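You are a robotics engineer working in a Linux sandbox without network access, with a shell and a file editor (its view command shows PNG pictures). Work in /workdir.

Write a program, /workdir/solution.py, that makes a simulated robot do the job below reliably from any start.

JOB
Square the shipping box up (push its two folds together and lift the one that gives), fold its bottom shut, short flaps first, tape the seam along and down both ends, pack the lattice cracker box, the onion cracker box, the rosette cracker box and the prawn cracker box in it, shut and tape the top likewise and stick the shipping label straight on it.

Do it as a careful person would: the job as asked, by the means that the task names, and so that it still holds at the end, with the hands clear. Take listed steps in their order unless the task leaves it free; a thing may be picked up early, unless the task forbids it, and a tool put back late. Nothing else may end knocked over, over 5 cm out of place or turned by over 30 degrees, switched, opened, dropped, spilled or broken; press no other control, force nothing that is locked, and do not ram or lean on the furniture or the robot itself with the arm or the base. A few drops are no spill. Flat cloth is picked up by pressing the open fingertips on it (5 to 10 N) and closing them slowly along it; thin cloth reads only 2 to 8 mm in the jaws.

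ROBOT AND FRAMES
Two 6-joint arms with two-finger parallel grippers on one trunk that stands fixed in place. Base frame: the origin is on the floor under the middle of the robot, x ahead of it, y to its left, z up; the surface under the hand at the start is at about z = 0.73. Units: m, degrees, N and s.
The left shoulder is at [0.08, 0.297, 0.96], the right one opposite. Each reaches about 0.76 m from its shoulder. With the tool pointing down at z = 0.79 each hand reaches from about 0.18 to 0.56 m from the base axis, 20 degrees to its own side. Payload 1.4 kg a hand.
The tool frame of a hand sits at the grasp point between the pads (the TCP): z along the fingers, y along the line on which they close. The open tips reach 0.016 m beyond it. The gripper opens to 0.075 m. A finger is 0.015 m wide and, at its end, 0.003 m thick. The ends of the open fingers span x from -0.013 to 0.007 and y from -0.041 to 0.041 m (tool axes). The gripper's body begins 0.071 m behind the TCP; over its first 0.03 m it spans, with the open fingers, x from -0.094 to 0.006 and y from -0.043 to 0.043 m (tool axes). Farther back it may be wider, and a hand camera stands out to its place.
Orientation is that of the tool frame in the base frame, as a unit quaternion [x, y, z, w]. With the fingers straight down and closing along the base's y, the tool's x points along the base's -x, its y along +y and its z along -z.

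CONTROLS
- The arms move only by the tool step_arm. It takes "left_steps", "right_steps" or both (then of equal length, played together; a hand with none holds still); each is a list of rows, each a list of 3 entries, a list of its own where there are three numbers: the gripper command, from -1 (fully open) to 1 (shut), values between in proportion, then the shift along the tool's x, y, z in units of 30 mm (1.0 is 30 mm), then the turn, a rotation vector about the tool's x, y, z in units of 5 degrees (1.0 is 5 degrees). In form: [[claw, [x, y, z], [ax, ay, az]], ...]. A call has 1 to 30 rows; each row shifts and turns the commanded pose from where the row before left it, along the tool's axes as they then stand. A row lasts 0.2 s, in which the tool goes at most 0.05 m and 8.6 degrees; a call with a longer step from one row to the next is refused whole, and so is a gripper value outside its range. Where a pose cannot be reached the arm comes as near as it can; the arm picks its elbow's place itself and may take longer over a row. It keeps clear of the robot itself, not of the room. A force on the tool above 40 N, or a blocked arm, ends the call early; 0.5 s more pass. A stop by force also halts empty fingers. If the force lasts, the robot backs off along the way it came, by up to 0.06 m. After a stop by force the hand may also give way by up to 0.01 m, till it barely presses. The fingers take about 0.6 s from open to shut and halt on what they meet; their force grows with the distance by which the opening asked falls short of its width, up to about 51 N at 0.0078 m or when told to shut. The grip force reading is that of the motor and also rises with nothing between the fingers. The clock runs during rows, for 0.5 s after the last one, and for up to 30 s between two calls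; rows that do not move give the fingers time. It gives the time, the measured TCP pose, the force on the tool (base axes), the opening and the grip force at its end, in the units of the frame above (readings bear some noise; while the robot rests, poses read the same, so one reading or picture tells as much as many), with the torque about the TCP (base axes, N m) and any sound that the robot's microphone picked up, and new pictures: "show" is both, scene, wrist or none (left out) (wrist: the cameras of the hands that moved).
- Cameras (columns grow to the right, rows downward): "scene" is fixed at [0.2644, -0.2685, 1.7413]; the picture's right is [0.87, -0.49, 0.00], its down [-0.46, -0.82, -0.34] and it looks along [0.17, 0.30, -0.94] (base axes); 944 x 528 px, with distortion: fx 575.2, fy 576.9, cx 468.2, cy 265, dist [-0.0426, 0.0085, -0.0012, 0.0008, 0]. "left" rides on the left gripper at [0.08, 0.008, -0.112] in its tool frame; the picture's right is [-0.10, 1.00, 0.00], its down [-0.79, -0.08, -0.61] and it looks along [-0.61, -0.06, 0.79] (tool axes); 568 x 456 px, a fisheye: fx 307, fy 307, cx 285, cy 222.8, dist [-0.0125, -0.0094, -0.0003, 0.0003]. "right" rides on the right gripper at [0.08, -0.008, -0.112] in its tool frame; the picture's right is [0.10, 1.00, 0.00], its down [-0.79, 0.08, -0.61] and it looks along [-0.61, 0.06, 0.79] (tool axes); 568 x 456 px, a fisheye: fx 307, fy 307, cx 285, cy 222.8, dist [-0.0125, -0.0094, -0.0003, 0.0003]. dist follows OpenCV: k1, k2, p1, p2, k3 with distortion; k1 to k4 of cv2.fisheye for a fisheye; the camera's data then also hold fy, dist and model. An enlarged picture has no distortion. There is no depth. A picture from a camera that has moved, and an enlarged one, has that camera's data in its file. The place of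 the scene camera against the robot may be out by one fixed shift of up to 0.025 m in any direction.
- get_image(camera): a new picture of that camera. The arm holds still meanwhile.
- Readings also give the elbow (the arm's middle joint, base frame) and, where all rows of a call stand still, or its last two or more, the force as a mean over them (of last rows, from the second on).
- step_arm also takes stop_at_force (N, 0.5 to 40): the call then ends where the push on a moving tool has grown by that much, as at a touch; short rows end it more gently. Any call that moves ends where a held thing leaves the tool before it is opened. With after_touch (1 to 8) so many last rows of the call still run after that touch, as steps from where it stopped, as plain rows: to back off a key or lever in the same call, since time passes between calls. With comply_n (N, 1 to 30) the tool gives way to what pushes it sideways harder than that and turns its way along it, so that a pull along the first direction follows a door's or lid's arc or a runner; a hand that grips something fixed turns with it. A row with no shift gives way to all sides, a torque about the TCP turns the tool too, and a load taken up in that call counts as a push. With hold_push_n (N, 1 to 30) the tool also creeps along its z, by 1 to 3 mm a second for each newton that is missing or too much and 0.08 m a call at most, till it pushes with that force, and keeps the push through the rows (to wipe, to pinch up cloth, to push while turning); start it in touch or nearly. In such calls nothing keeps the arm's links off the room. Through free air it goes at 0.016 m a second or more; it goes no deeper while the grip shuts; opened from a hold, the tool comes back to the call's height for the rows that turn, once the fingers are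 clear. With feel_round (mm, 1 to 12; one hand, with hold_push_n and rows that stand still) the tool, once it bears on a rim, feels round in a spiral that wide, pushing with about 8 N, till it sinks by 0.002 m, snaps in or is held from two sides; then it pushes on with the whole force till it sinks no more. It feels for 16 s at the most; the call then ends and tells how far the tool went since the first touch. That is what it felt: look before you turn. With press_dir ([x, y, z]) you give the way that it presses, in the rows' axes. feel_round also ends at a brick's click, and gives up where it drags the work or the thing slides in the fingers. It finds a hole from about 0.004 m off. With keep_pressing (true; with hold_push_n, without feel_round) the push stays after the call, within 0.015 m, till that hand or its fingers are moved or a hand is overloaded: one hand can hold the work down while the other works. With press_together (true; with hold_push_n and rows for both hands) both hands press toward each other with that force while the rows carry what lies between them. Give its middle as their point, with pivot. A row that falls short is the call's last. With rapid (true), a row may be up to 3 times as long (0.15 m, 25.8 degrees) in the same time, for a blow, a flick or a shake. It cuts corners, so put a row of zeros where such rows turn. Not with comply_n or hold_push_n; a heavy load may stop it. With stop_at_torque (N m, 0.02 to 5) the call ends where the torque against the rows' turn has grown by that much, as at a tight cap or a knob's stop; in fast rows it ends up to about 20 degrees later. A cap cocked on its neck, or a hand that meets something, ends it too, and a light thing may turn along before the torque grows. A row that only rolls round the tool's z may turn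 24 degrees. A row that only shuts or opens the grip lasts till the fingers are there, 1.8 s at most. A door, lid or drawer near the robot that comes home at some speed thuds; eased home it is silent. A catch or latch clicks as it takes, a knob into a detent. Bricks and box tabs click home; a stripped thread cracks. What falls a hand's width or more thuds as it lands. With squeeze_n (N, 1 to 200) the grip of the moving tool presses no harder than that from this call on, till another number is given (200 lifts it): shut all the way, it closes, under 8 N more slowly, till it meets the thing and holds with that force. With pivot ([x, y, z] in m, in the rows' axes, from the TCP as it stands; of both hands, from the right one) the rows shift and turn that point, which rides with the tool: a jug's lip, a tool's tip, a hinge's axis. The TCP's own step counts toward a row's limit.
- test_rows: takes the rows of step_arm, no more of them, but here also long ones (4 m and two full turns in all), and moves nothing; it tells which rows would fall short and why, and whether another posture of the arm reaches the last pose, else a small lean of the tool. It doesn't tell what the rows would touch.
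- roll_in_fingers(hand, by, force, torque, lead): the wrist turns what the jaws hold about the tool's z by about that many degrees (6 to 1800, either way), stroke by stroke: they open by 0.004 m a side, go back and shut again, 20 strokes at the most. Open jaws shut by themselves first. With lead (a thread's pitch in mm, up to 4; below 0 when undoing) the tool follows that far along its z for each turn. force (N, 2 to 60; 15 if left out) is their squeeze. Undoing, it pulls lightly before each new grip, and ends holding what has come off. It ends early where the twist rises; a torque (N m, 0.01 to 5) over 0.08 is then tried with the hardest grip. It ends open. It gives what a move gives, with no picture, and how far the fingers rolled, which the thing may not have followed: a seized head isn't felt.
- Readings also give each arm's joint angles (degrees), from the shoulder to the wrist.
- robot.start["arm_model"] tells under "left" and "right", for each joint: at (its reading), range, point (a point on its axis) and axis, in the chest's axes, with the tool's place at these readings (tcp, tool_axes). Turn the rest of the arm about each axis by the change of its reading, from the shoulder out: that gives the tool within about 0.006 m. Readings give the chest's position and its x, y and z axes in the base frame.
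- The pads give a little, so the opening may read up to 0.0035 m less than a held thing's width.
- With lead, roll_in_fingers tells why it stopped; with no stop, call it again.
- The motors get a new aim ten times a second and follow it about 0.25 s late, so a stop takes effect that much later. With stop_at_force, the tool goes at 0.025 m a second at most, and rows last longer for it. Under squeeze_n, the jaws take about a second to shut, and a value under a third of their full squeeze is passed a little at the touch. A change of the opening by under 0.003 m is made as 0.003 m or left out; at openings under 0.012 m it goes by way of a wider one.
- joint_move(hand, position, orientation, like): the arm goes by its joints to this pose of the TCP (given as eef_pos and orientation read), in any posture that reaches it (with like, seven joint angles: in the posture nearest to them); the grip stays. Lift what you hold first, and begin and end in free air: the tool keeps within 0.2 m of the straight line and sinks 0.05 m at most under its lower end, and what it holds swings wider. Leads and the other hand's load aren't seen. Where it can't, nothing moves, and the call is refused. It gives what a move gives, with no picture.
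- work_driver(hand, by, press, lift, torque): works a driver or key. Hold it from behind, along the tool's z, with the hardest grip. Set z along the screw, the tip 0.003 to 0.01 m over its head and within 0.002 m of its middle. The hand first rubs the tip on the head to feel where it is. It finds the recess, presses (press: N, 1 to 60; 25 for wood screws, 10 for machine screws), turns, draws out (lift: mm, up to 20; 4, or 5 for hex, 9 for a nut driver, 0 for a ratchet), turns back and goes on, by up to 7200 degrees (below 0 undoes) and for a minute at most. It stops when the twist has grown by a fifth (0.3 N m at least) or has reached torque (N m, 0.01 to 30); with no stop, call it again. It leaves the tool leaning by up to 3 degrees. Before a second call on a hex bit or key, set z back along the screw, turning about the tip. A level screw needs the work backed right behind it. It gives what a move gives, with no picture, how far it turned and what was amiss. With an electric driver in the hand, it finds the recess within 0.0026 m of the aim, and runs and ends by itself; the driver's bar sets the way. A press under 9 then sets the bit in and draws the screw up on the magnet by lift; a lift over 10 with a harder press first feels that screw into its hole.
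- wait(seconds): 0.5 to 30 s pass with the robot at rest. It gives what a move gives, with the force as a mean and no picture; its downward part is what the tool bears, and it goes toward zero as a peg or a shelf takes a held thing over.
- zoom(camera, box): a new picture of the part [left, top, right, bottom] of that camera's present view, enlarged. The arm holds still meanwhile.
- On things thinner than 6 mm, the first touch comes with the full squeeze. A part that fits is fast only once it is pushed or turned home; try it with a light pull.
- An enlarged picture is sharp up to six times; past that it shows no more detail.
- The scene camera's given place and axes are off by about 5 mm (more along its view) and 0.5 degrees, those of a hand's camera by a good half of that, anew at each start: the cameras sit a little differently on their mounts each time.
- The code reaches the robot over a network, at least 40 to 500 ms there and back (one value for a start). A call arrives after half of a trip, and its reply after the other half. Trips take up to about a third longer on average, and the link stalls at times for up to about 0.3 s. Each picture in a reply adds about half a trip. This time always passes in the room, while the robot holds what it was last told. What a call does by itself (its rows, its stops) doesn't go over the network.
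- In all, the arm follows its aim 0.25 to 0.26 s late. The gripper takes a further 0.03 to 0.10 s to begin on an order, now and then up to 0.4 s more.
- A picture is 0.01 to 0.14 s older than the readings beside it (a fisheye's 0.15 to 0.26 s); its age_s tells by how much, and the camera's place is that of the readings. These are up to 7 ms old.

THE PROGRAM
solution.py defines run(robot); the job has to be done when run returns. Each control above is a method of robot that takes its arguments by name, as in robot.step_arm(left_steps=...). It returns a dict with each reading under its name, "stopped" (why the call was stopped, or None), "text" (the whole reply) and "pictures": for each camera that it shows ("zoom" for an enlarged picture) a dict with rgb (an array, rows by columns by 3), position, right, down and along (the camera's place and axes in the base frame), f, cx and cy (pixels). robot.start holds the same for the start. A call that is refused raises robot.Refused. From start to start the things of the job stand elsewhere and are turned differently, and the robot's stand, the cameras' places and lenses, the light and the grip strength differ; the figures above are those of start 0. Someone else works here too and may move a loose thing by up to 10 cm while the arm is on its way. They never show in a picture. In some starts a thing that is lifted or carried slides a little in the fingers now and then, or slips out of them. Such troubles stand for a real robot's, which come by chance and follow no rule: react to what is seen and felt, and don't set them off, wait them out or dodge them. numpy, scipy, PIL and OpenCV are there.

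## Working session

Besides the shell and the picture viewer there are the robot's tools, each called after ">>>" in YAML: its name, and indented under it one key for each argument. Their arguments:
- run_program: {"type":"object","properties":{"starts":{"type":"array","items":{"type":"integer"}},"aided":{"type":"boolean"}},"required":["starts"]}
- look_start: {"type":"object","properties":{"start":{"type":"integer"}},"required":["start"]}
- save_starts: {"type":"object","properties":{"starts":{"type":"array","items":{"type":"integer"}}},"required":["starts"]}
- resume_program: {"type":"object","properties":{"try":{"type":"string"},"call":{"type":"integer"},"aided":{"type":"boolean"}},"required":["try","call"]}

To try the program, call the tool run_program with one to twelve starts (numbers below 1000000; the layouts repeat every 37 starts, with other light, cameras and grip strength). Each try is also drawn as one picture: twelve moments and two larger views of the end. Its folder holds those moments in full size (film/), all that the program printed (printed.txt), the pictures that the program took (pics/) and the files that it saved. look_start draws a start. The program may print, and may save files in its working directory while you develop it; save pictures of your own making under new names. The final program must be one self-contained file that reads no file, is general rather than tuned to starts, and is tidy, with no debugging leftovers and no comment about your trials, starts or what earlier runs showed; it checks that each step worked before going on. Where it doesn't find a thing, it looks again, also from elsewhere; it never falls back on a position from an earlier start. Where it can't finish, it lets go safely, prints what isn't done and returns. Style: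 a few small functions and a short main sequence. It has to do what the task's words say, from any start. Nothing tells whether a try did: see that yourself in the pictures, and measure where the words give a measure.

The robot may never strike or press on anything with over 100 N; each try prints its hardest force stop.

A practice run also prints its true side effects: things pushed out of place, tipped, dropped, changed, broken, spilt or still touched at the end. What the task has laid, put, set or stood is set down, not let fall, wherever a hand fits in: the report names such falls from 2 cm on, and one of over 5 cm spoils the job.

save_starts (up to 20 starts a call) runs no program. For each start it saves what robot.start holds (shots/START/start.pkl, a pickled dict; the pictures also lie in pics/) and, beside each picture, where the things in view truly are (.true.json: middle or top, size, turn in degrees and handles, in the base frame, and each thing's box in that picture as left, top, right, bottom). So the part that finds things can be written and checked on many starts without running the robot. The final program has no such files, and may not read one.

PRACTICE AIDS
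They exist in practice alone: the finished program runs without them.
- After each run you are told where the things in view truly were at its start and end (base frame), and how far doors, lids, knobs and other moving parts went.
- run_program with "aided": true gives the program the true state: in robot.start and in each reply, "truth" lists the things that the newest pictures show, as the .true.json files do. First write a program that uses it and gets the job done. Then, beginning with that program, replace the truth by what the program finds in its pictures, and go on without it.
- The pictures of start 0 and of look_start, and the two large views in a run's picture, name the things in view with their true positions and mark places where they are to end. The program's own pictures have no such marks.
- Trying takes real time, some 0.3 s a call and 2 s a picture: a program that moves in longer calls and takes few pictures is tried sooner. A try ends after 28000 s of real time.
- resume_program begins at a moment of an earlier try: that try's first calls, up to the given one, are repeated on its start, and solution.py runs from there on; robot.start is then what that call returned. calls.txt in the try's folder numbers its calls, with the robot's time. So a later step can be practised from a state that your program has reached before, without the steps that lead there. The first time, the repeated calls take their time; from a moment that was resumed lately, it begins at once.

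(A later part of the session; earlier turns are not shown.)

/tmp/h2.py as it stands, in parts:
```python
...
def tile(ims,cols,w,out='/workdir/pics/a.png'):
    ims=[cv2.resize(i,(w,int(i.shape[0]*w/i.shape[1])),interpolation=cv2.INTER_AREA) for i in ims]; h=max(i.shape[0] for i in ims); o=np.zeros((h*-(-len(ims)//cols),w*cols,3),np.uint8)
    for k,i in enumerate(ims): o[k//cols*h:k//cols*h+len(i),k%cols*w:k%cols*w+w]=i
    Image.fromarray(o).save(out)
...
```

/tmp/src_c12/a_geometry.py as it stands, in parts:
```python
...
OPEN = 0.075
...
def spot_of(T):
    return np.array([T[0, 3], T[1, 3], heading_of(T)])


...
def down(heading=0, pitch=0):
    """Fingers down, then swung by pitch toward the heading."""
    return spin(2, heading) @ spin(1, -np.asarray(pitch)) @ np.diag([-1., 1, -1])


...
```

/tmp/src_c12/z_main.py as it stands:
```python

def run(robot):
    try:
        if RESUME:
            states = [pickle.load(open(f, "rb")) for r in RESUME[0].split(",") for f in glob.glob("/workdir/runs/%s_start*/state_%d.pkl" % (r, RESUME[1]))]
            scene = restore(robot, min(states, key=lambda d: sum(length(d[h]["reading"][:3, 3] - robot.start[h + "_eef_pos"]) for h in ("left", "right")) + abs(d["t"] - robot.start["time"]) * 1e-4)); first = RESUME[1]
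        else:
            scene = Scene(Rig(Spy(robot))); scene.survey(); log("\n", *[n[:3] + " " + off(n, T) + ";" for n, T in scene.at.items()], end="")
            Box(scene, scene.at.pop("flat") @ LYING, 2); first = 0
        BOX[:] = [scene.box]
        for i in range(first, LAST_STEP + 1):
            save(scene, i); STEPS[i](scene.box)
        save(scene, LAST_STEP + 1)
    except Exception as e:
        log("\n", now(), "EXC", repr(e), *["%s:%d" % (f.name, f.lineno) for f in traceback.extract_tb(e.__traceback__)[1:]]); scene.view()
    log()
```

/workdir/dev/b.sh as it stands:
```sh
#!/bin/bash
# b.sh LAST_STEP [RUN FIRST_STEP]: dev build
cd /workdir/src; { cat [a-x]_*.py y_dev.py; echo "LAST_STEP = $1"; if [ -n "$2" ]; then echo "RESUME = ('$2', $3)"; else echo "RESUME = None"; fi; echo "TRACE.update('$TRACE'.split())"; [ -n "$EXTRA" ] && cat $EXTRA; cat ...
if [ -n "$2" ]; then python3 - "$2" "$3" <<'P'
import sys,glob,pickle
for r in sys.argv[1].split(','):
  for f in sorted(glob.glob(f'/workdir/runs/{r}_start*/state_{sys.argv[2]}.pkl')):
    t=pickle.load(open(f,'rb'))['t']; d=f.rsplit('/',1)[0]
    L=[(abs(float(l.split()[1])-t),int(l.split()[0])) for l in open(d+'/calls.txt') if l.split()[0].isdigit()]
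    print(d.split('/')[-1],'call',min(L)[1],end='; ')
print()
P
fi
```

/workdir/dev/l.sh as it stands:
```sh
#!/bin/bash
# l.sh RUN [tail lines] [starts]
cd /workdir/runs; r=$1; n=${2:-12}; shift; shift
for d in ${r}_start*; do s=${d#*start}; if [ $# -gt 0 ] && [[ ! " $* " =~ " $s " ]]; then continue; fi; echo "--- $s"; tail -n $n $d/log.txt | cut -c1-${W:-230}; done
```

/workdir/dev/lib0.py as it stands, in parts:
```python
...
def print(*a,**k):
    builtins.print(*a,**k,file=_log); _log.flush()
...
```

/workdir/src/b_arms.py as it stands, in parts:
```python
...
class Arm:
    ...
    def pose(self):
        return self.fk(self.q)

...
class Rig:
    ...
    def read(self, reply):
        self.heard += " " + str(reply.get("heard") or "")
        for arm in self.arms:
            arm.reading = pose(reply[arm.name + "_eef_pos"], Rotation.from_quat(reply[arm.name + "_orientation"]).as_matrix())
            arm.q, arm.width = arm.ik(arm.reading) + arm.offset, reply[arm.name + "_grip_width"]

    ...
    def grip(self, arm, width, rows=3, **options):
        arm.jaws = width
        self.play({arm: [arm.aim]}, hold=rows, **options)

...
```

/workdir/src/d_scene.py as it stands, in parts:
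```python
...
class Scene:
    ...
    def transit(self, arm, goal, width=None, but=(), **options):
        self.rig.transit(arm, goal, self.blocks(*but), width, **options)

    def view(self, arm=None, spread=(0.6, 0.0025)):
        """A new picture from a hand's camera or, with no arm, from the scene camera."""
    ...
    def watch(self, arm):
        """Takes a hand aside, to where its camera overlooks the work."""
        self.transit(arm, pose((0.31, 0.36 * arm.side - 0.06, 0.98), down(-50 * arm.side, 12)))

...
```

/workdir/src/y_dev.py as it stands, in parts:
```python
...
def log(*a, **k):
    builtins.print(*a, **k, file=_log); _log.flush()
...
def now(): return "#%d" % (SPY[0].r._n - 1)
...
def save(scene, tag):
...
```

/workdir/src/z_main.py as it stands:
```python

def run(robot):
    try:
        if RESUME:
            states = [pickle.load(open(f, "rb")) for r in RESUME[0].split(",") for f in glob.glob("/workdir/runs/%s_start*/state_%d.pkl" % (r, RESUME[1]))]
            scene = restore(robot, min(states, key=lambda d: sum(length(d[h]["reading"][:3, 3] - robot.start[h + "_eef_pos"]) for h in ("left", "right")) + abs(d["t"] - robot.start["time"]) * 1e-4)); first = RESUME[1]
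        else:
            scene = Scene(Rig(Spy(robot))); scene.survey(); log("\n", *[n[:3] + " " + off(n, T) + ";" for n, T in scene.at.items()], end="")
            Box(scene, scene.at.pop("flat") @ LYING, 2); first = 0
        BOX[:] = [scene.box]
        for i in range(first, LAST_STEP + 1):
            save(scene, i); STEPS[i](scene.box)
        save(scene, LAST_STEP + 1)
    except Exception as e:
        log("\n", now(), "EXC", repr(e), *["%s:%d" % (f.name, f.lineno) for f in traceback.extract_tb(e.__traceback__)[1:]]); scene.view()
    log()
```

>>> resume_program:
  try: "094_start14"
  call: 347
  aided: true

```text
start 14: the program ran to its end; ended at 1102 s after 362 calls; force stops 0; side effects: none; picture: runs/100_start14/film.png
truly, at the start (base frame, m): shipping box middle [0.48, -0.026, 0.732], turned -87.0 degrees; lattice cracker box middle [0.447, 0.266, 0.749], turned -25.0 degrees; shipping box inside top [0.435, -0.028, 0.813], turned -87.0 degrees; onion cracker box middle [0.454, 0.383, 0.749], turned 80.0 degrees; rosette cracker box middle [0.506, 0.158, 0.749], turned 129.0 degrees; prawn cracker box middle [0.551, 0.394, 0.749], turned 77.0 degrees; shipping label middle [0.66, 0.126, 0.805], turned -100.0 degrees; shipping box left bottom flap middle [0.391, 0.0, 0.738], turned to 0.0 degrees (shut 90.0, open 0.0); shipping box front bottom flap middle [0.388, -0.03, 0.732], turned to 0.0 degrees (shut 90.0, open 0.0); shipping box back bottom flap middle [0.396, -0.19, 0.741], turned to 0.0 degrees (shut 90.0, open 0.0); shipping box left wall middle [0.478, 0.004, 0.738], turned to 2.0 degrees (shut 90.0, open 0.0); shipping box back wall middle [0.487, -0.186, 0.741], turned to 178.0 degrees (shut 90.0,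 open 0.0); shipping box left top flap middle [0.566, 0.008, 0.738], turned to 0.0 degrees (shut 90.0, open 0.0); shipping box front top flap middle [0.571, -0.022, 0.732], turned to 0.0 degrees (shut 90.0, open 0.0); shipping box back top flap middle [0.578, -0.182, 0.741], turned to 0.0 degrees (shut 90.0, open 0.0); label feeder middle [0.685, 0.122, 0.767], turned -100.0 degrees
truly, at the end (base frame, m): shipping box middle [0.425, -0.19, 0.782], turned 139.0 degrees; shipping label middle [0.66, 0.126, 0.805], turned -100.0 degrees; red tape gun middle [0.466, -0.656, 0.759], turned 20.0 degrees; shipping box right wall middle [0.395, -0.056, 0.782], turned to 91.4 degrees (shut 90.0, open 0.0); shipping box right top flap middle [0.425, -0.084, 0.829], turned to 89.9 degrees (shut 90.0, open 0.0)
truly, parts that move: shipping box left bottom flap turns from 90 (shut) to 0 (open) degrees: 0 at the start, 0 to 90 on the way, 89.7 at the end; shipping box front bottom flap turns from 90 (shut) to 0 (open) degrees: 0 at the start, 0 to 90.2 on the way, 90 at the end; shipping box back bottom flap turns from 90 (shut) to 0 (open) degrees: 0 at the start, 0 to 90.3 on the way, 90 at the end; shipping box left wall turns from 90 (shut) to 0 (open) degrees: 2 at the start, 2 to 91.8 on the way, 91.4 at the end; shipping box back wall turns from 90 (shut) to 0 (open) degrees: 178 at the start, 88.2 to 178 on the way, 88.6 at the end; shipping box left top flap turns from 90 (shut) to 0 (open) degrees: 0 at the start, -5 to 95 on the way, 89.9 at the end; shipping box front top flap turns from 90 (shut) to 0 (open) degrees: 0 at the start, -4.7 to 90.3 on the way, 90.2 at the end; shipping box back top flap turns from 90 (shut) to 0 (open) degrees: 0 at the start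, -2.9 to 90.2 on the way, 90.2 at the end
```

```bash
cd /workdir; W=330 dev/l.sh 100 70 | sed 's/L[0-9]* //'
```

```text
--- 14

== 5 turn_over #0 t=542 spot (0.476,-0.100,-9) 11
 #5 slide (0.474,-0.115,-36) mv2 92[90,90,91,91] 87 T92[90,90,90,90] e-9,-4,-0/-1 l-1,-2,-1 r-0,3,-1 
 #13 slide (0.487,-0.102,-15) mv11 92[90,90,91,91] 81 T92[90,90,90,90] e-9,-5,-0/-1 l1,-0,-0 r0,2,-1 
 #17 slide (0.479,-0.096,-8) mv5 92[90,90,91,91] 86 T92[90,90,90,90] e-9,-4,-0/-1 l1,-0,-1 r0,2,0 
 #21 slide (0.481,-0.096,-8) mv2 92[90,90,91,91] 84 T92[90,90,90,90] e-8,-5,-0/-1 l1,-1,-1 r-1,2,-0 
 #26 roll_over (0.481,-0.099,-8) mv3 92[90,90,91,91] 72 T92[90,90,90,90] e-7,-8,-0/-1 l0,-1,0 r1,2,1 
  #27  l0,2,1 f-0,1,2 r-0,-0,-1 f-0,-1,1 T92[90,90,90,90] @6,9,0/0,0,1 P-13,93,-40 -22,-108,-44 th0
  #28  l-3,-1,1 f-2,3,1 r-5,-1,-2 f1,-3,-0 T92[90,90,90,90] @7,6,0/-0,0,1 P-18,78,-40 -28,-91,-45 th0
  #29  l-3,-3,2 f-2,9,1 r-4,0,-2 f1,-8,-1 T92[90,90,90,90] @9,6,0/-0,0,1 P-19,76,-39 -29,-89,-45 th0
  #30  l-0,-2,-13 f1,7,-3 r-6,1,-9 f0,-7,-3 T92[90,90,90,90] @17,8,33/-3,14,-0 P-18,77,-40 -28,-89,-46 th14
  #31  l0,-1,-7 f-0,8,-3 r1,1,2 f-2,-6,0 T92[90,90,90,90] @34,10,49/-5,37,1 P-18,77,-44 -25,-89,-52 th38
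  #32  l5,0,1 f-1,8,-1 r3,1,5 f-2,-7,2 T92[90,90,90,90] @6,10,0/-1,112,1 P-20,75,-19 -25,-91,-30 th112
  #33  l2,0,5 f-3,9,-0 r3,1,2 f-1,-9,1 T92[90,90,90,90] @2,10,-19/0,144,4 P-16,77,-44 -21,-90,-54 th144
  #34  l-9,-3,-2 f-5,10,0 r4,-1,4 f1,-9,0 T92[90,90,90,90] @-19,6,-35/-4,169,-2 P-8,74,-47 -17,-92,-52 th169
  #35  l-5,-2,-0 f-2,11,-1 r-1,-2,-0 f-0,-8,1 T92[90,90,90,90] @-19,7,-59/-1,173,2 P-5,76,-43 -10,-91,-51 th173
  #36  l0,-1,4 f-2,10,-0 r-2,-2,-2 f0,-8,1 T92[90,90,90,90] @-28,8,-71/-1,-179,-6 P-12,76,-32 -15,-91,-42 th176
  #37  l2,1,2 f1,0,0 r0,-4,-0 f1,0,-2 T92[90,90,90,90] @-26,6,-78/-1,-179,-0 P-12,79,-41 -14,-93,-44 th179
  #38  l-2,-2,-7 f0,0,-1 r-1,2,2 f-2,1,2 T92[90,90,90,90] @-26,6,-78/-1,-179,-0 P-9,110,-32 -13,-123,-46 th179
 #43 roll_over (0.449,-0.095,-11) mv9 90[1,1,-1,0] 84/74/71 T88[1,1,1,-0] e-8,-5,4/-3 l1,-1,1 r-1,2,1  spot (0.428,-0.040,-80) 15
 #47 take (0.449,-0.095,-10) mv1 88[0,1,-2,-0] 89 T88[1,1,1,-0] e-7,-6,4/-2 l0,-2,1 r-0,1,1 
 #60 turn_over (0.424,-0.043,-79) mv5 88[-0,-1,-1,0] 84 T88[1,1,1,-0] e-7,-5,4/-1 l-2,-2,1 r-0,1,1 
== 6 pack #60 t=650 lat 0,-2/-1;
 #73 stow (0.424,-0.044,-80) mv1 88[0,-1,-0,0] 89 T88[1,1,1,-0] e-7,-6,4/-1 r-0,1,1  oni 0,-0/-1;
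 #97 stow (0.436,-0.046,-78) mv13 88[0,-1,-1,0] 94 T88[1,-1,1,-0] e-7,-7,4/-1 r-0,1,1  ros -2,-4/-1; ros -3,-3/-1;
 #126 stow (0.420,-0.051,-79) mv17 88[1,-0,-1,1] 90 T88[1,-1,-1,-0] e-5,-5,4/-1 r0,1,1  pra 1,-1/-1;
 #151 stow (0.436,-0.048,-84) mv16 88[1,-1,-3,-1] 90 T88[1,-2,-1,-2] e-7,-7,4/-1 r0,1,1 
 #165 pack (0.421,-0.048,-83) mv15 89[0,-2,-3,-1] 84 T88[1,-2,-2,-1] e-5,-6,4/-2 r0,1,1 
== 7 fold_short_flaps #165 t=828
 #168 take (0.420,-0.045,-84) mv3 87[3,-2,-3,-1] 75 T88[1,-2,-2,-1] e-6,-4,4/-3 r-0,1,0  SHORT 170 r (row 3: arm would meet other arm; short by 0.005 m and 0.0 degrees) [r gap89/11 q8,7,8,-8,-2,1 f16] SHORT 171 r (row 1: arm would meet other arm; short by 0.011 m and 1.0 degrees) [r gap99/10 q9,7,10,-12,-1,4 f16]
 #178 take (0.421,-0.044,-84) mv2 87[4,-1,-3,1] 75 T88[1,-2,1,-1] e-5,-3,4/-3 r0,0,1  SHORT 180 r (row 4: arm would meet other arm; short by 0.006 m and 0.0 degrees) SHORT 181 r (row 1: arm would meet other arm; short by 0.007 m and 1.0 degrees) spot (0.452,-0.076,-85) 19 SHORT 183 r (row 1: arm would meet other arm; short by 0.
 #189 fold_shor (0.457,-0.071,-85) mv10 87[3,-2,-7,-3] 86 T88[1,-2,-4,-1] e-6,-4,4/-2 r-2,1,3 
 #201 look (0.462,-0.077,-85) mv12 88[28,-3,-7,-1] 80/35 T88[13,-1,-5,-1] e-6,-3,4/-1 l0,1,-1 r-1,0,3 
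 #211 look (0.464,-0.077,-86) mv13 88[89,2,-8,0] 88/75/83 T88[90,-1,-5,-1] e-3,-3,4/-1 l-1,-0,-1 r-0,-0,1 
 #215 take (0.464,-0.077,-86) mv1 87[91,4,-9,0] 86 T88[90,-1,-5,-1] e-3,-3,4/-1 l-1,-1,-0 r-0,-0,1 
 #242 fold_shor (0.462,-0.082,-86) mv5 87[91,88,-8,58] 76 T88[90,89,-1,58] e-4,-8,4/-2 l-0,-3,3 r-0,3,-1 
== 8 fold_long_flaps #242 t=926 spot (0.464,-0.148,-46) 14
 #250 fold_long (0.456,-0.148,-47) mv8 88[88,90,-9,58] 80 T88[90,89,-1,59] e-6,-5,3/-1 l-0,-2,2 r-0,3,1 
 #283 fold_long (0.471,-0.135,-42) mv20 88[88,90,89,33] 84 T88[90,90,90,33] e-8,-6,4/-1 l-1,-1,0 r0,4,4  [l gap77/15 q1,3,2,10,-2,1 f7] [l gap75/13 q1,4,2,7,-2,1 f9]
 #298 fold_long (0.472,-0.136,-41) mv1 88[90,90,90,90] 91 T88[90,90,90,89] e-8,-7,4/-1 l2,-1,3 r0,3,1 
== 9 tape_seam #298 t=987 gun -14,-8/-1; <rip> <snap rip> <rip> <rip> <rip> <rip> <rip> <rip> <rip> [l gap80/15 q0,5,2,7,6,0 f12] <rip> <rip> <rip> [l gap81/15 q0,5,3,6,6,0 f12] [l gap82/16 q0,5,2,8,7,-0 f11] <rip snap rip> [l gap82/15 q0,4,2,7,7,-0 f11] <snap> gun -13,-8/-1;
 #361 tape_seam (0.471,-0.136,-42) mv1 89[90,90,89,90] 94 T89[90,-,-,-] e-8,-7,4/-1 l0,-2,2 
 #361 EXC Trouble('the tape does not hold the seam') tape_seam:1647 check:26
```

```bash
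cd /workdir
ls runs/100_start14/film; python3 - <<'E'
exec(open('/tmp/h2.py').read())
fs=sorted(glob.glob('/workdir/runs/100_start14/pics/*.png')); print([f[-13:] for f in fs[-8:]])
E
```

```text
00_541s.png
01_581s.png
02_599s.png
03_609s.png
04_615s.png
05_658s.png
06_745s.png
07_811s.png
08_857s.png
09_937s.png
10_1051s.png
11_1102s.png
['/691_left.png', '692_right.png', '747_scene.png', '/748_left.png', '749_right.png', '750_scene.png', '/751_left.png', '752_scene.png']
```

View /workdir/runs/100_start14/film.png

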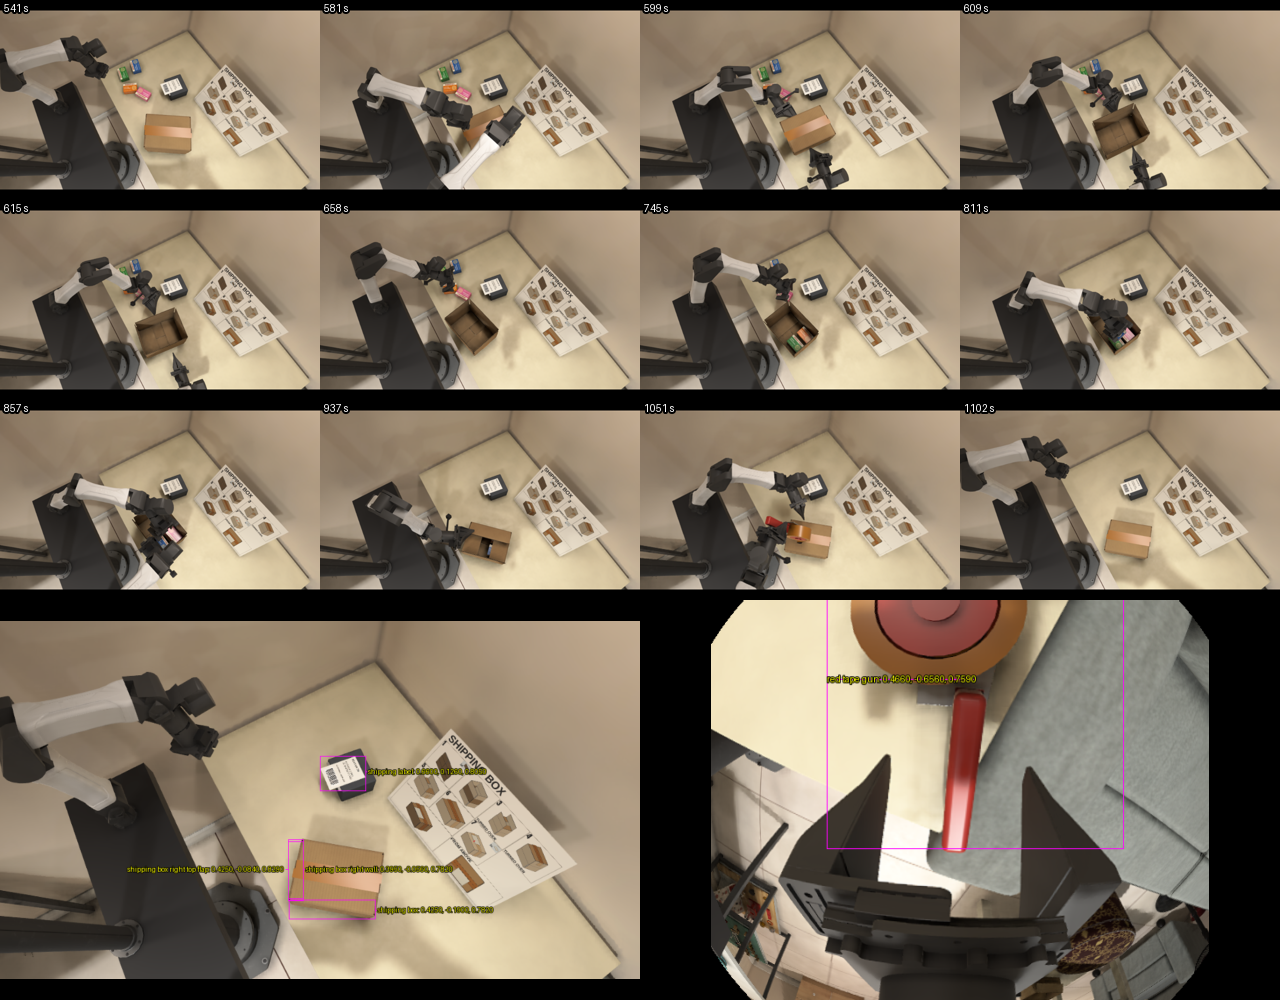

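```bash
cd /workdir; grep -h "rip" runs/094_start14/log.txt runs/094_start15/log.txt | cut -c1-300; cat > /tmp/x1.py <<'E'
def ends(box):
    scene, (left, right) = box.scene, box.rig.arms
    for arm, T in ((left, pose((-0.16, 0, 0.05), down(0, 5))), (right, pose((0.15, 0, 0.06), down(180, -10)))):
        scene.transit(arm, box.T @ T, OPEN); box.rig.grip(arm, OPEN); scene.view(arm); log(" end", now(), end=""); scene.watch(arm)
_check = check
def check(c, m):
    if not c and "tape does not" in m: return log(" NOTAPE", end="")
    _check(c, m)
_ts = tape_seam
def tape_seam(box): _ts(box); ends(box)
STEPS = list(STEPS); STEPS[9] = tape_seam
E
TRACE="roll hover" EXTRA=/tmp/x1.py dev/b.sh 11 100 9
```

```text
== 4 tape_seam #264 t=389 gun -9,-5/-1; gun -10,-6/-1; gun -15,-6/-0; gun -13,-6/-0; <rip> <rip> <rip> <rip> <rip> <rip> <rip> <rip> <rip> <snap rip> <snap> gun -13,-7/-1;
== 4 tape_seam #271 t=468 gun 17,7/3; gun 23,7/2; gun 23,7/2; <rip> <rip> <rip> <rip> <rip> <rip> <rip> <rip> <rip> <rip> <rip> <rip> <snap> gun 22,7/1;
100_start14 call 641; 
```

>>> resume_program:
  try: "100_start14"
  call: 641
  aided: true

```text
start 14: the program ran to its end; ended at 1222 s after 123 calls; force stops 0; side effects: none; picture: runs/101_start14/film.png
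truly, at the start (base frame, m): shipping box middle [0.48, -0.026, 0.732], turned -87.0 degrees; lattice cracker box middle [0.447, 0.266, 0.749], turned -25.0 degrees; shipping box inside top [0.435, -0.028, 0.813], turned -87.0 degrees; onion cracker box middle [0.454, 0.383, 0.749], turned 80.0 degrees; rosette cracker box middle [0.506, 0.158, 0.749], turned 129.0 degrees; prawn cracker box middle [0.551, 0.394, 0.749], turned 77.0 degrees; shipping label middle [0.66, 0.126, 0.805], turned -100.0 degrees; shipping box left bottom flap middle [0.391, 0.0, 0.738], turned to 0.0 degrees (shut 90.0, open 0.0); shipping box front bottom flap middle [0.388, -0.03, 0.732], turned to 0.0 degrees (shut 90.0, open 0.0); shipping box back bottom flap middle [0.396, -0.19, 0.741], turned to 0.0 degrees (shut 90.0, open 0.0); shipping box left wall middle [0.478, 0.004, 0.738], turned to 2.0 degrees (shut 90.0, open 0.0); shipping box back wall middle [0.487, -0.186, 0.741], turned to 178.0 degrees (shut 90.0, open 0.0); shipping box left top flap middle [0.566, 0.008, 0.738], turned to 0.0 degrees (shut 90.0, open 0.0); shipping box front top flap middle [0.571, -0.022, 0.732], turned to 0.0 degrees (shut 90.0, open 0.0); shipping box back top flap middle [0.578, -0.182, 0.741], turned to 0.0 degrees (shut 90.0, open 0.0); label feeder middle [0.685, 0.122, 0.767], turned -100.0 degrees
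truly, at the end (base frame, m): shipping box middle [0.419, -0.187, 0.782], turned 139.0 degrees; shipping label middle [0.494, -0.104, 0.835], turned -131.0 degrees
truly, parts that move: shipping box left bottom flap turns from 90 (shut) to 0 (open) degrees: 0 at the start, 0 to 90 on the way, 89.7 at the end; shipping box front bottom flap turns from 90 (shut) to 0 (open) degrees: 0 at the start, 0 to 90.2 on the way, 90 at the end; shipping box back bottom flap turns from 90 (shut) to 0 (open) degrees: 0 at the start, 0 to 90.3 on the way, 90 at the end; shipping box left wall turns from 90 (shut) to 0 (open) degrees: 2 at the start, 2 to 91.8 on the way, 91.4 at the end; shipping box back wall turns from 90 (shut) to 0 (open) degrees: 178 at the start, 88.2 to 178 on the way, 88.6 at the end; shipping box left top flap turns from 90 (shut) to 0 (open) degrees: 0 at the start, -5 to 94.5 on the way, 89.9 at the end; shipping box front top flap turns from 90 (shut) to 0 (open) degrees: 0 at the start, -4.8 to 90.3 on the way, 90.2 at the end; shipping box back top flap turns from 90 (shut) to 0 (open) degrees: 0 at the start, -2.9 to 90.2 on the way, 90.2 at the end
```

```bash
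cd /workdir; W=330 dev/l.sh 101 70 | sed 's/L[0-9]* //; s/T[0-9]*\[[-0-9,]*\]//; s/\[l gap[^]]*\]//g'
```

```text
--- 14

== 9 tape_seam #0 t=988 gun -14,-8/-1;
  #13  r-4,-2,-0 f2,1,-3  @-4,9,-4/0,0,-0
  #14  r2,2,-0 f1,-0,-4  @-4,9,-4/0,0,-0
  #15  r6,-1,3 f1,-1,0  @-4,9,-4/0,0,-0
  #16  r1,1,8 f-4,-2,-4  @-4,9,-2/0,0,-0
  #17  r1,1,5 f-4,-2,-6  @-4,9,-2/0,0,-0
  #18  r3,2,8 f1,0,-3  @-4,9,-2/0,0,-0
  #19  r-3,-1,-1 f3,1,-3  @-4,9,-2/0,0,-0 <rip>
  #20  r-2,-5,-10 f6,1,-4  @-4,9,-2/0,0,-0 <snap rip>
  #21  r-3,-1,-13 f5,0,-6  @-4,9,-2/0,0,-0
  #22  r-3,-1,-10 f4,-1,-7  @-4,9,-2/0,0,-0
  #23  r-1,3,9 f-4,-2,-5  @-4,9,-2/0,0,-0
  #24  r-3,2,1 f1,1,-5  @-4,9,-2/0,0,-0
  #25  r2,-1,-3 f3,2,-4  @-4,9,-2/0,0,-0
  #26  r0,-1,-2 f3,1,-4  @-4,9,-2/0,0,-0 <rip>
  #27  r2,-1,-1 f3,2,3  @-4,9,-2/0,0,-0 <rip>
  #28  r6,1,-1 f3,0,2  @-4,9,-2/0,0,-0 <rip>
  #29  r1,-2,-1 f2,1,3  @-4,9,-2/0,0,-0 <rip>
  #30  r0,-1,-1 f2,1,3  @-4,9,-2/0,0,-0 <rip>
  #33  r1,-2,-1 f2,1,2  @-4,9,-2/0,0,-0 <rip>
  #34  r-0,-2,-2 f2,1,3  @-4,9,-2/0,0,-0 <rip>
  #35  r-4,-4,-3 f1,-0,4  @-4,9,-2/0,0,-0  <rip>
  #38  r-2,-3,-2 f2,-2,1  @-4,9,-2/0,0,-0
  #39  r-1,-3,-1 f2,-2,-0  @-4,9,-2/0,0,-0
  #40  r1,-3,-2 f1,-3,-0  @-4,9,-2/0,0,-0
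  #41  r-0,-1,-2 f1,-3,-2  @-4,9,-2/0,0,-0
  #42  r-7,-8,-18 f2,-1,-5  @-4,9,-2/0,0,-0
  #43  r0,12,8 f1,-1,-2  @-4,9,-1/0,0,-0
  #44  r2,4,-1 f-0,-0,-4  @-4,9,-1/0,0,-0
  #45  r1,2,1 f-1,2,-5  @-4,9,-1/0,0,-0 <rip> 
  #46  r3,-6,2 f-5,-1,-5 l-8,-4,-11 f1,1,12  @-4,9,-1/0,0,-0 
  #47  r0,-1,6 f-4,1,-2 l-6,-3,-11 f2,0,12  @-4,9,-1/0,0,-0 <rip snap rip> 
  #48  r-0,-1,4 f-4,-0,-1 l-5,-3,-11 f-0,1,12  @-4,9,-1/0,0,-0
  #49  r-4,-2,-9 f0,-0,-5 l2,1,-9 f-0,0,7  @-4,9,-1/0,0,-0 <snap>
  #50  r-1,1,-6 f1,1,-6  @-4,9,-1/0,0,-0 gun -13,-8/-1;
 #65 tape_seam (0.465,-0.133,-43) mv7 89[90,90,90,90] 92  e-9,-6,4/-1 l0,-2,2  NOTAPE end #68 end #73
== 10 stick_label #74 t=1131 lab -4,-8/-1;
 #89 stick_lab (0.467,-0.134,-43) mv2 88[90,90,90,90] 92  e-8,-7,4/-1 l-1,-2,1 r-1,2,1  SHORT 102 l (row 13: arm would meet robot's body; short by 0.005 m and 1.0 degrees)
== 11 tidy_up #103 t=1175 gun -10,-6/-0; gun -9,-7/-0;
== 12 unfold #123 t=1222
```

```bash
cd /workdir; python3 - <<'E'
exec(open('/tmp/h2.py').read())
fs=sorted(glob.glob('/workdir/runs/101_start14/pics/*.png')); k=[i for i,f in enumerate(fs) if 'left' in f]; print([f[-13:] for f in fs[-18:]])
E
```

```text
['745_scene.png', '756_scene.png', '/757_left.png', '758_right.png', '759_scene.png', '/760_left.png', '/763_left.png', '768_right.png', '771_scene.png', '/772_left.png', '773_right.png', '782_scene.png', '/783_left.png', '784_right.png', '802_scene.png', '803_right.png', '816_scene.png', '817_right.png']
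```

```bash
cd /workdir; python3 - <<'E'
exec(open('/tmp/h2.py').read())
d='/workdir/runs/101_start14/pics/'; L=lambda n:np.array(Image.open(d+n+'.png').convert('RGB'))
tile([L('763_left'),L('768_right'),L('816_scene')[180:440,340:660],L('783_left'),L('784_right'),L('782_scene')[100:440,260:680]],3,480)
E
```

```text
(no output)
```

View /workdir/pics/a.png

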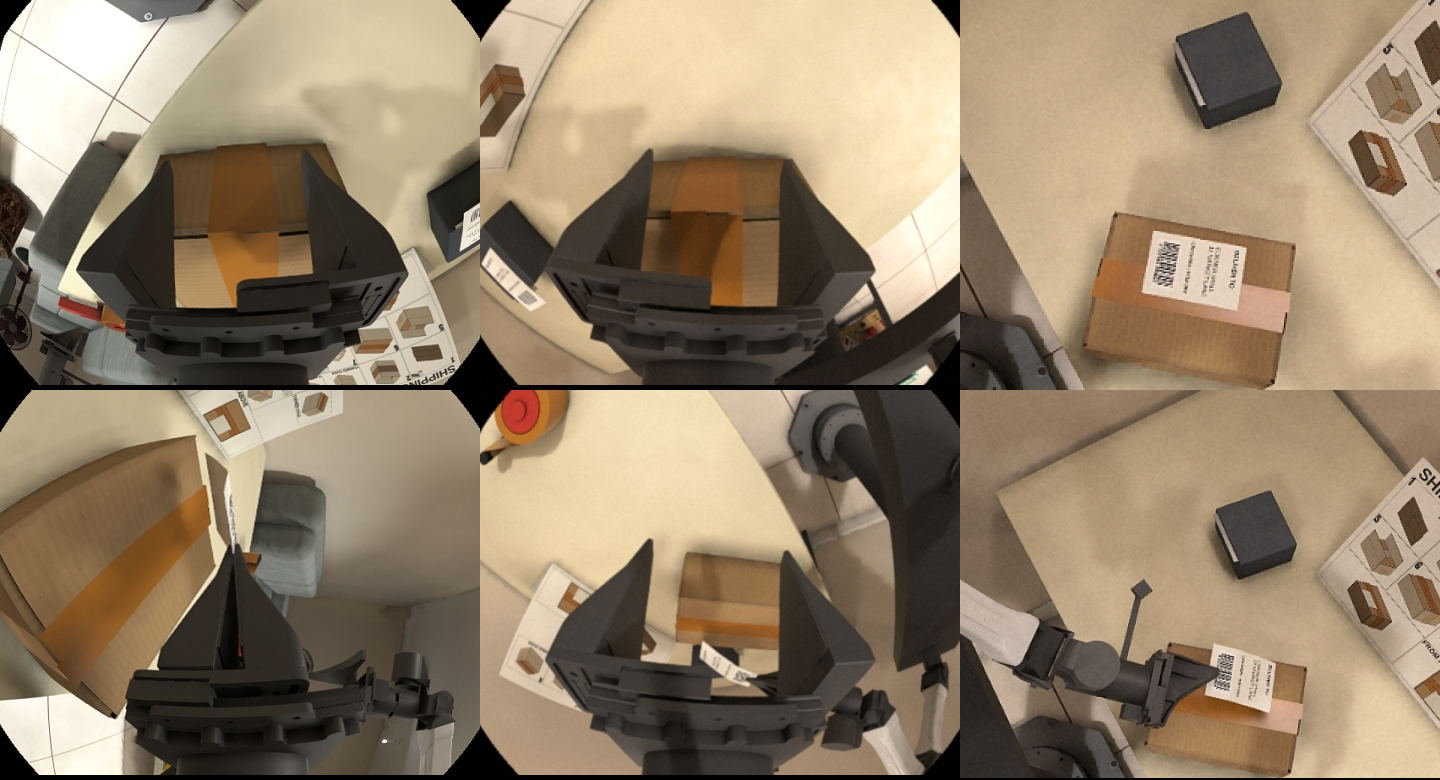

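```bash
cd /workdir; ls pics | head -80 | tr '\n' ' '; python3 - <<'E'
exec(open('/tmp/h2.py').read())
d='/workdir/runs/101_start14/pics/'; im=np.array(Image.open(d+'816_scene.png').convert('RGB'))[60:430,590:944]
im=cv2.resize(im,None,fx=2.6,fy=2.6,interpolation=cv2.INTER_CUBIC); M=cv2.getRotationMatrix2D((460,480),45,1); Image.fromarray(cv2.warpAffine(im,M,(920,900))[150:800]).save('/workdir/pics/a.png')
E
```

```text
a.png b.png m1.png m2.png m3.png 
```

View /workdir/pics/a.png

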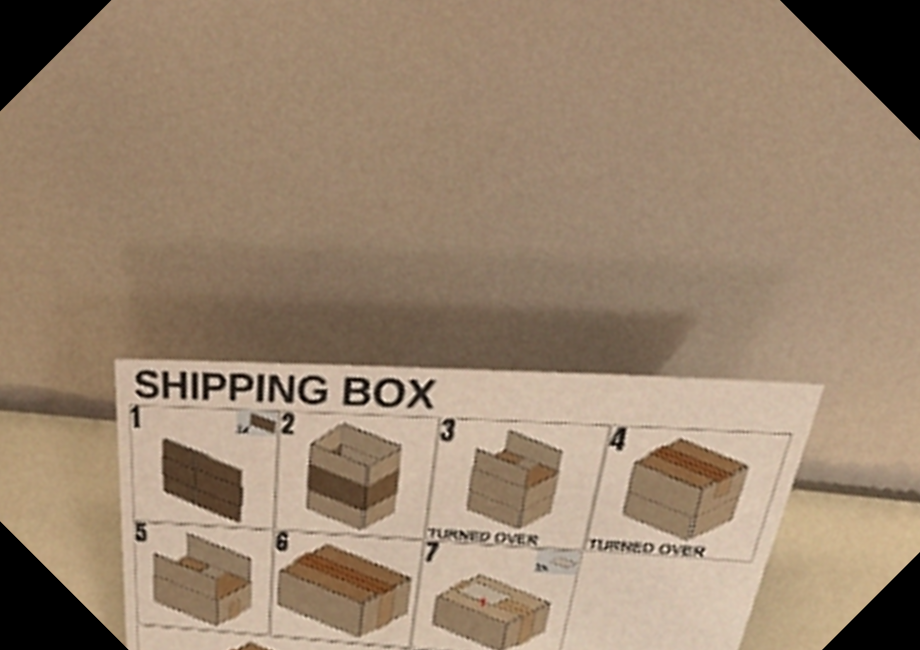

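```bash
cd /workdir; for s in 4 30; do tail -n 4 runs/094_start$s/log.txt | cut -c1-420; done; cat runs/094_start4/printed.txt | tail -5;  python3 - <<'E'
exec(open('/tmp/h2.py').read())
for s in (4,30):
    fs=sorted(glob.glob(f'/workdir/runs/094_start{s}/pics/*.png')); print([f[-13:-4] for f in fs[-22:]])
E
sed -n '270,304p' runs/094_start4/calls.txt | tr '\n' ';'
```

```text
 #264 fold_long (0.482,-0.115,-36) mv4 92[90,90,91,91] 84 T92[90,94,90,90] e19,10,-0/2 l2,-1,1 r-1,3,-1 
== 4 tape_seam #264 t=388 gun 35,13/2; gun 39,9/2; gun 41,8/2; STOP 298 in row 5 (right hand): the held thing left the tool; the comma <thud> gun False; gun False; gun False; gun False; gun False; gun False;
 #378 EXC Trouble('the gun was not found') tape_seam:1634 put_gun:1551 recheck:846 seek:975

 #266 fold_long (0.483,-0.116,-33) mv2 89[90,90,83,82] 80 T88[90,90,81,79] e1,0,-0/0 l2,-0,-2 r-0,2,1 
== 4 tape_seam #266 t=416 gun 4,-0/0; gun 0,-3/-0; gun 1,-3/0; STOP 295 in row 2 (right hand): the force on the tool passed its limit  gun False; gun 0,-3/1; gun 0,-1/1; gun -1,-2/1;
 #324 EXC Trouble('the right hand got no grip on the tape gun') tape_seam:1631 take_gun:1538

['303_scene', '/304_left', '305_right', '308_scene', '/309_left', '310_right', '379_scene', '/380_left', '381_right', '384_right', '386_right', '388_scene', '/390_left', '/392_left', '394_scene', '396_right', '398_right', '400_scene', '/402_left', '/404_left', '406_scene', '407_scene']
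['286_scene', '/287_left', '288_right', '290_scene', '/291_left', '292_right', '306_scene', '/307_left', '308_right', '311_scene', '/312_left', '313_right', '323_scene', '/324_left', '325_right', '327_scene', '/328_left', '329_right', '338_scene', '/339_left', '340_right', '348_scene']
270 401.4 s step_arm;271 403.6 s step_arm;272 410.3 s step_arm;273 411.5 s step_arm;274 413.3 s step_arm;275 414.7 s step_arm;276 416.5 s step_arm;277 418.1 s step_arm;278 418.2 s get_image;279 418.4 s get_image;280 418.6 s get_image;281 427.0 s step_arm;282 428.4 s step_arm;283 428.5 s get_image;284 428.6 s get_image;285 428.8 s get_image;286 430.9 s step_arm;287 431.9 s step_arm;288 433.1 s step_arm;289 435.1 s step_arm;290 437.3 s step_arm;291 445.1 s step_arm;292 449.9 s step_arm;293 451.1 s step_arm;294 453.0 s step_arm;295 454.2 s step_arm;296 455.9 s step_arm;297 458.0 s step_arm;298 458.8 s step_arm;299 460.0 s step_arm;300 460.9 s step_arm;301 462.0 s step_arm;302 463.2 s step_arm;303 464.4 s step_arm;304 465.8 s step_arm;
```

```bash
cd /workdir; python3 - <<'E'
exec(open('/tmp/h2.py').read())
L=lambda s,n:np.array(Image.open(f'/workdir/runs/094_start{s}/pics/{n}.png').convert('RGB'))
tile([L(4,'310_right'),L(4,'407_scene')[100:528,250:785],L(4,'398_right'),L(30,'292_right'),L(30,'308_right'),L(30,'340_right')],3,440)
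E
```

```text
(no output)
```

View /workdir/pics/a.png

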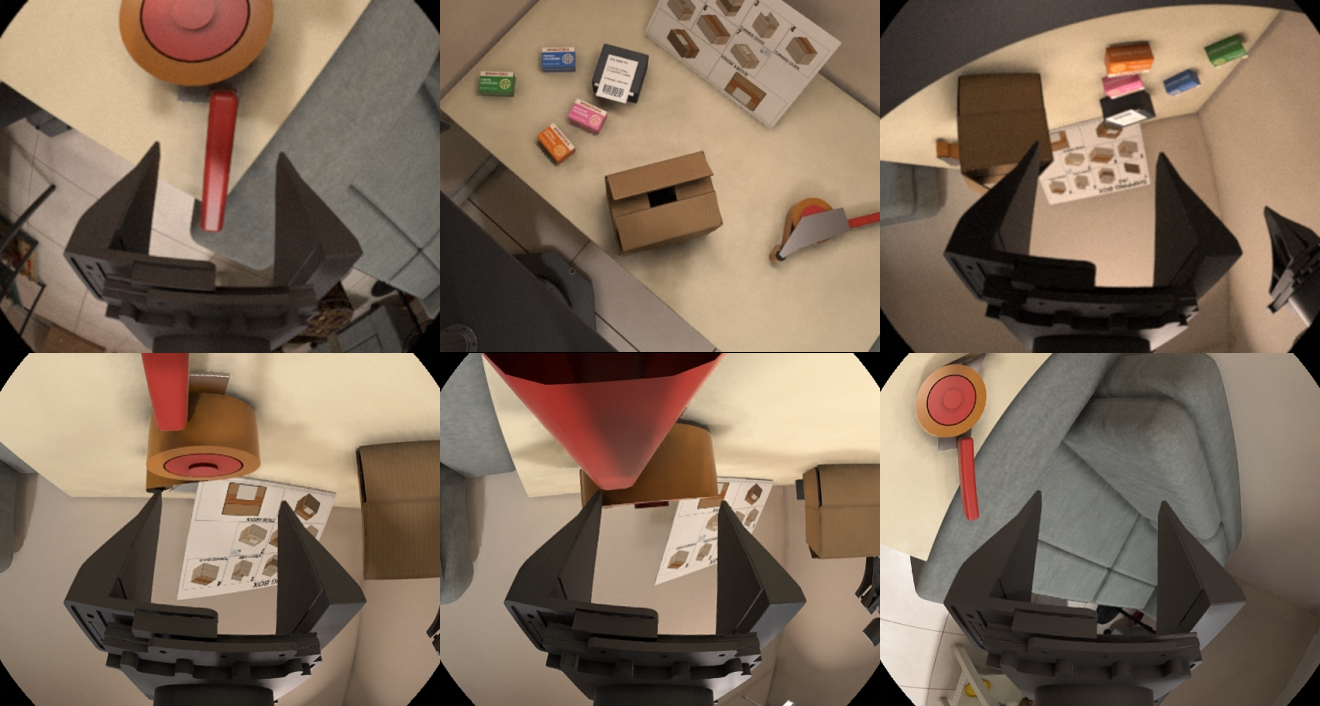

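```bash
cd /workdir; python3 - <<'E'
exec(open('/tmp/h2.py').read())
d='/workdir/runs/094_start30/'
for f in sorted(glob.glob(d+'find_[23]*.pkl')):
    p=pickle.load(open(f,'rb')); print(f[-15:], p['ok'], spot_of(p['after']), p['true'], [v[0][:3,3] for v in p['views']][-1])
L=lambda s,n:np.array(Image.open(f'/workdir/runs/094_start{s}/pics/{n}.png').convert('RGB'))
tile([L(30,'313_right'),L(30,'325_right'),L(30,'329_right')],3,400)
E
sed -n '288,325p' runs/094_start30/calls.txt | tr '\n' ';' | sed 's/step_arm/s/g; s/get_image/g/g'
```

```text
/find_270_9.pkl True [ 0.429 -0.514 13.053] [ 0.426 -0.514 13.   ] [ 0.335 -0.525  0.85 ]
find_285_10.pkl True [ 0.406 -0.677 19.532] [ 0.406 -0.674 20.   ] [ 0.34  -0.699  0.788]
find_290_11.pkl True [ 0.407 -0.675 19.468] [ 0.405 -0.672 19.   ] [ 0.523 -0.614  0.962]
find_302_12.pkl False [ 0.407 -0.675 19.468] [ 0.471 -0.718 36.   ] [ 0.492 -0.636  0.952]
find_302_13.pkl True [ 0.472 -0.72  36.613] [ 0.471 -0.718 36.   ] [ 0.492 -0.636  0.952]
find_306_14.pkl True [ 0.471 -0.718 36.823] [ 0.471 -0.718 36.   ] [ 0.483 -0.596  1.143]
find_317_15.pkl True [ 0.471 -0.72  36.754] [ 0.471 -0.718 36.   ] [ 0.487 -0.596  1.139]
288 457.6 s g;289 457.9 s g;290 460.1 s s;291 461.0 s s;292 462.4 s s;293 463.5 s s;294 464.8 s s;295 466.7 s s;296 468.0 s s;297 471.0 s s;298 471.9 s joint_move;299 472.0 s g;300 472.3 s g;301 472.5 s g;302 477.3 s s;303 477.4 s g;304 477.7 s g;305 477.9 s g;306 480.4 s s;307 482.9 s s;308 484.5 s s;309 485.4 s s;310 487.4 s s;311 489.3 s s;312 490.6 s s;313 493.7 s s;314 493.9 s g;315 494.1 s g;316 494.3 s g;317 496.8 s s;318 499.3 s s;319 500.9 s s;320 501.8 s s;321 503.9 s s;322 505.9 s s;323 507.2 s s;324 507.4 s g;
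```

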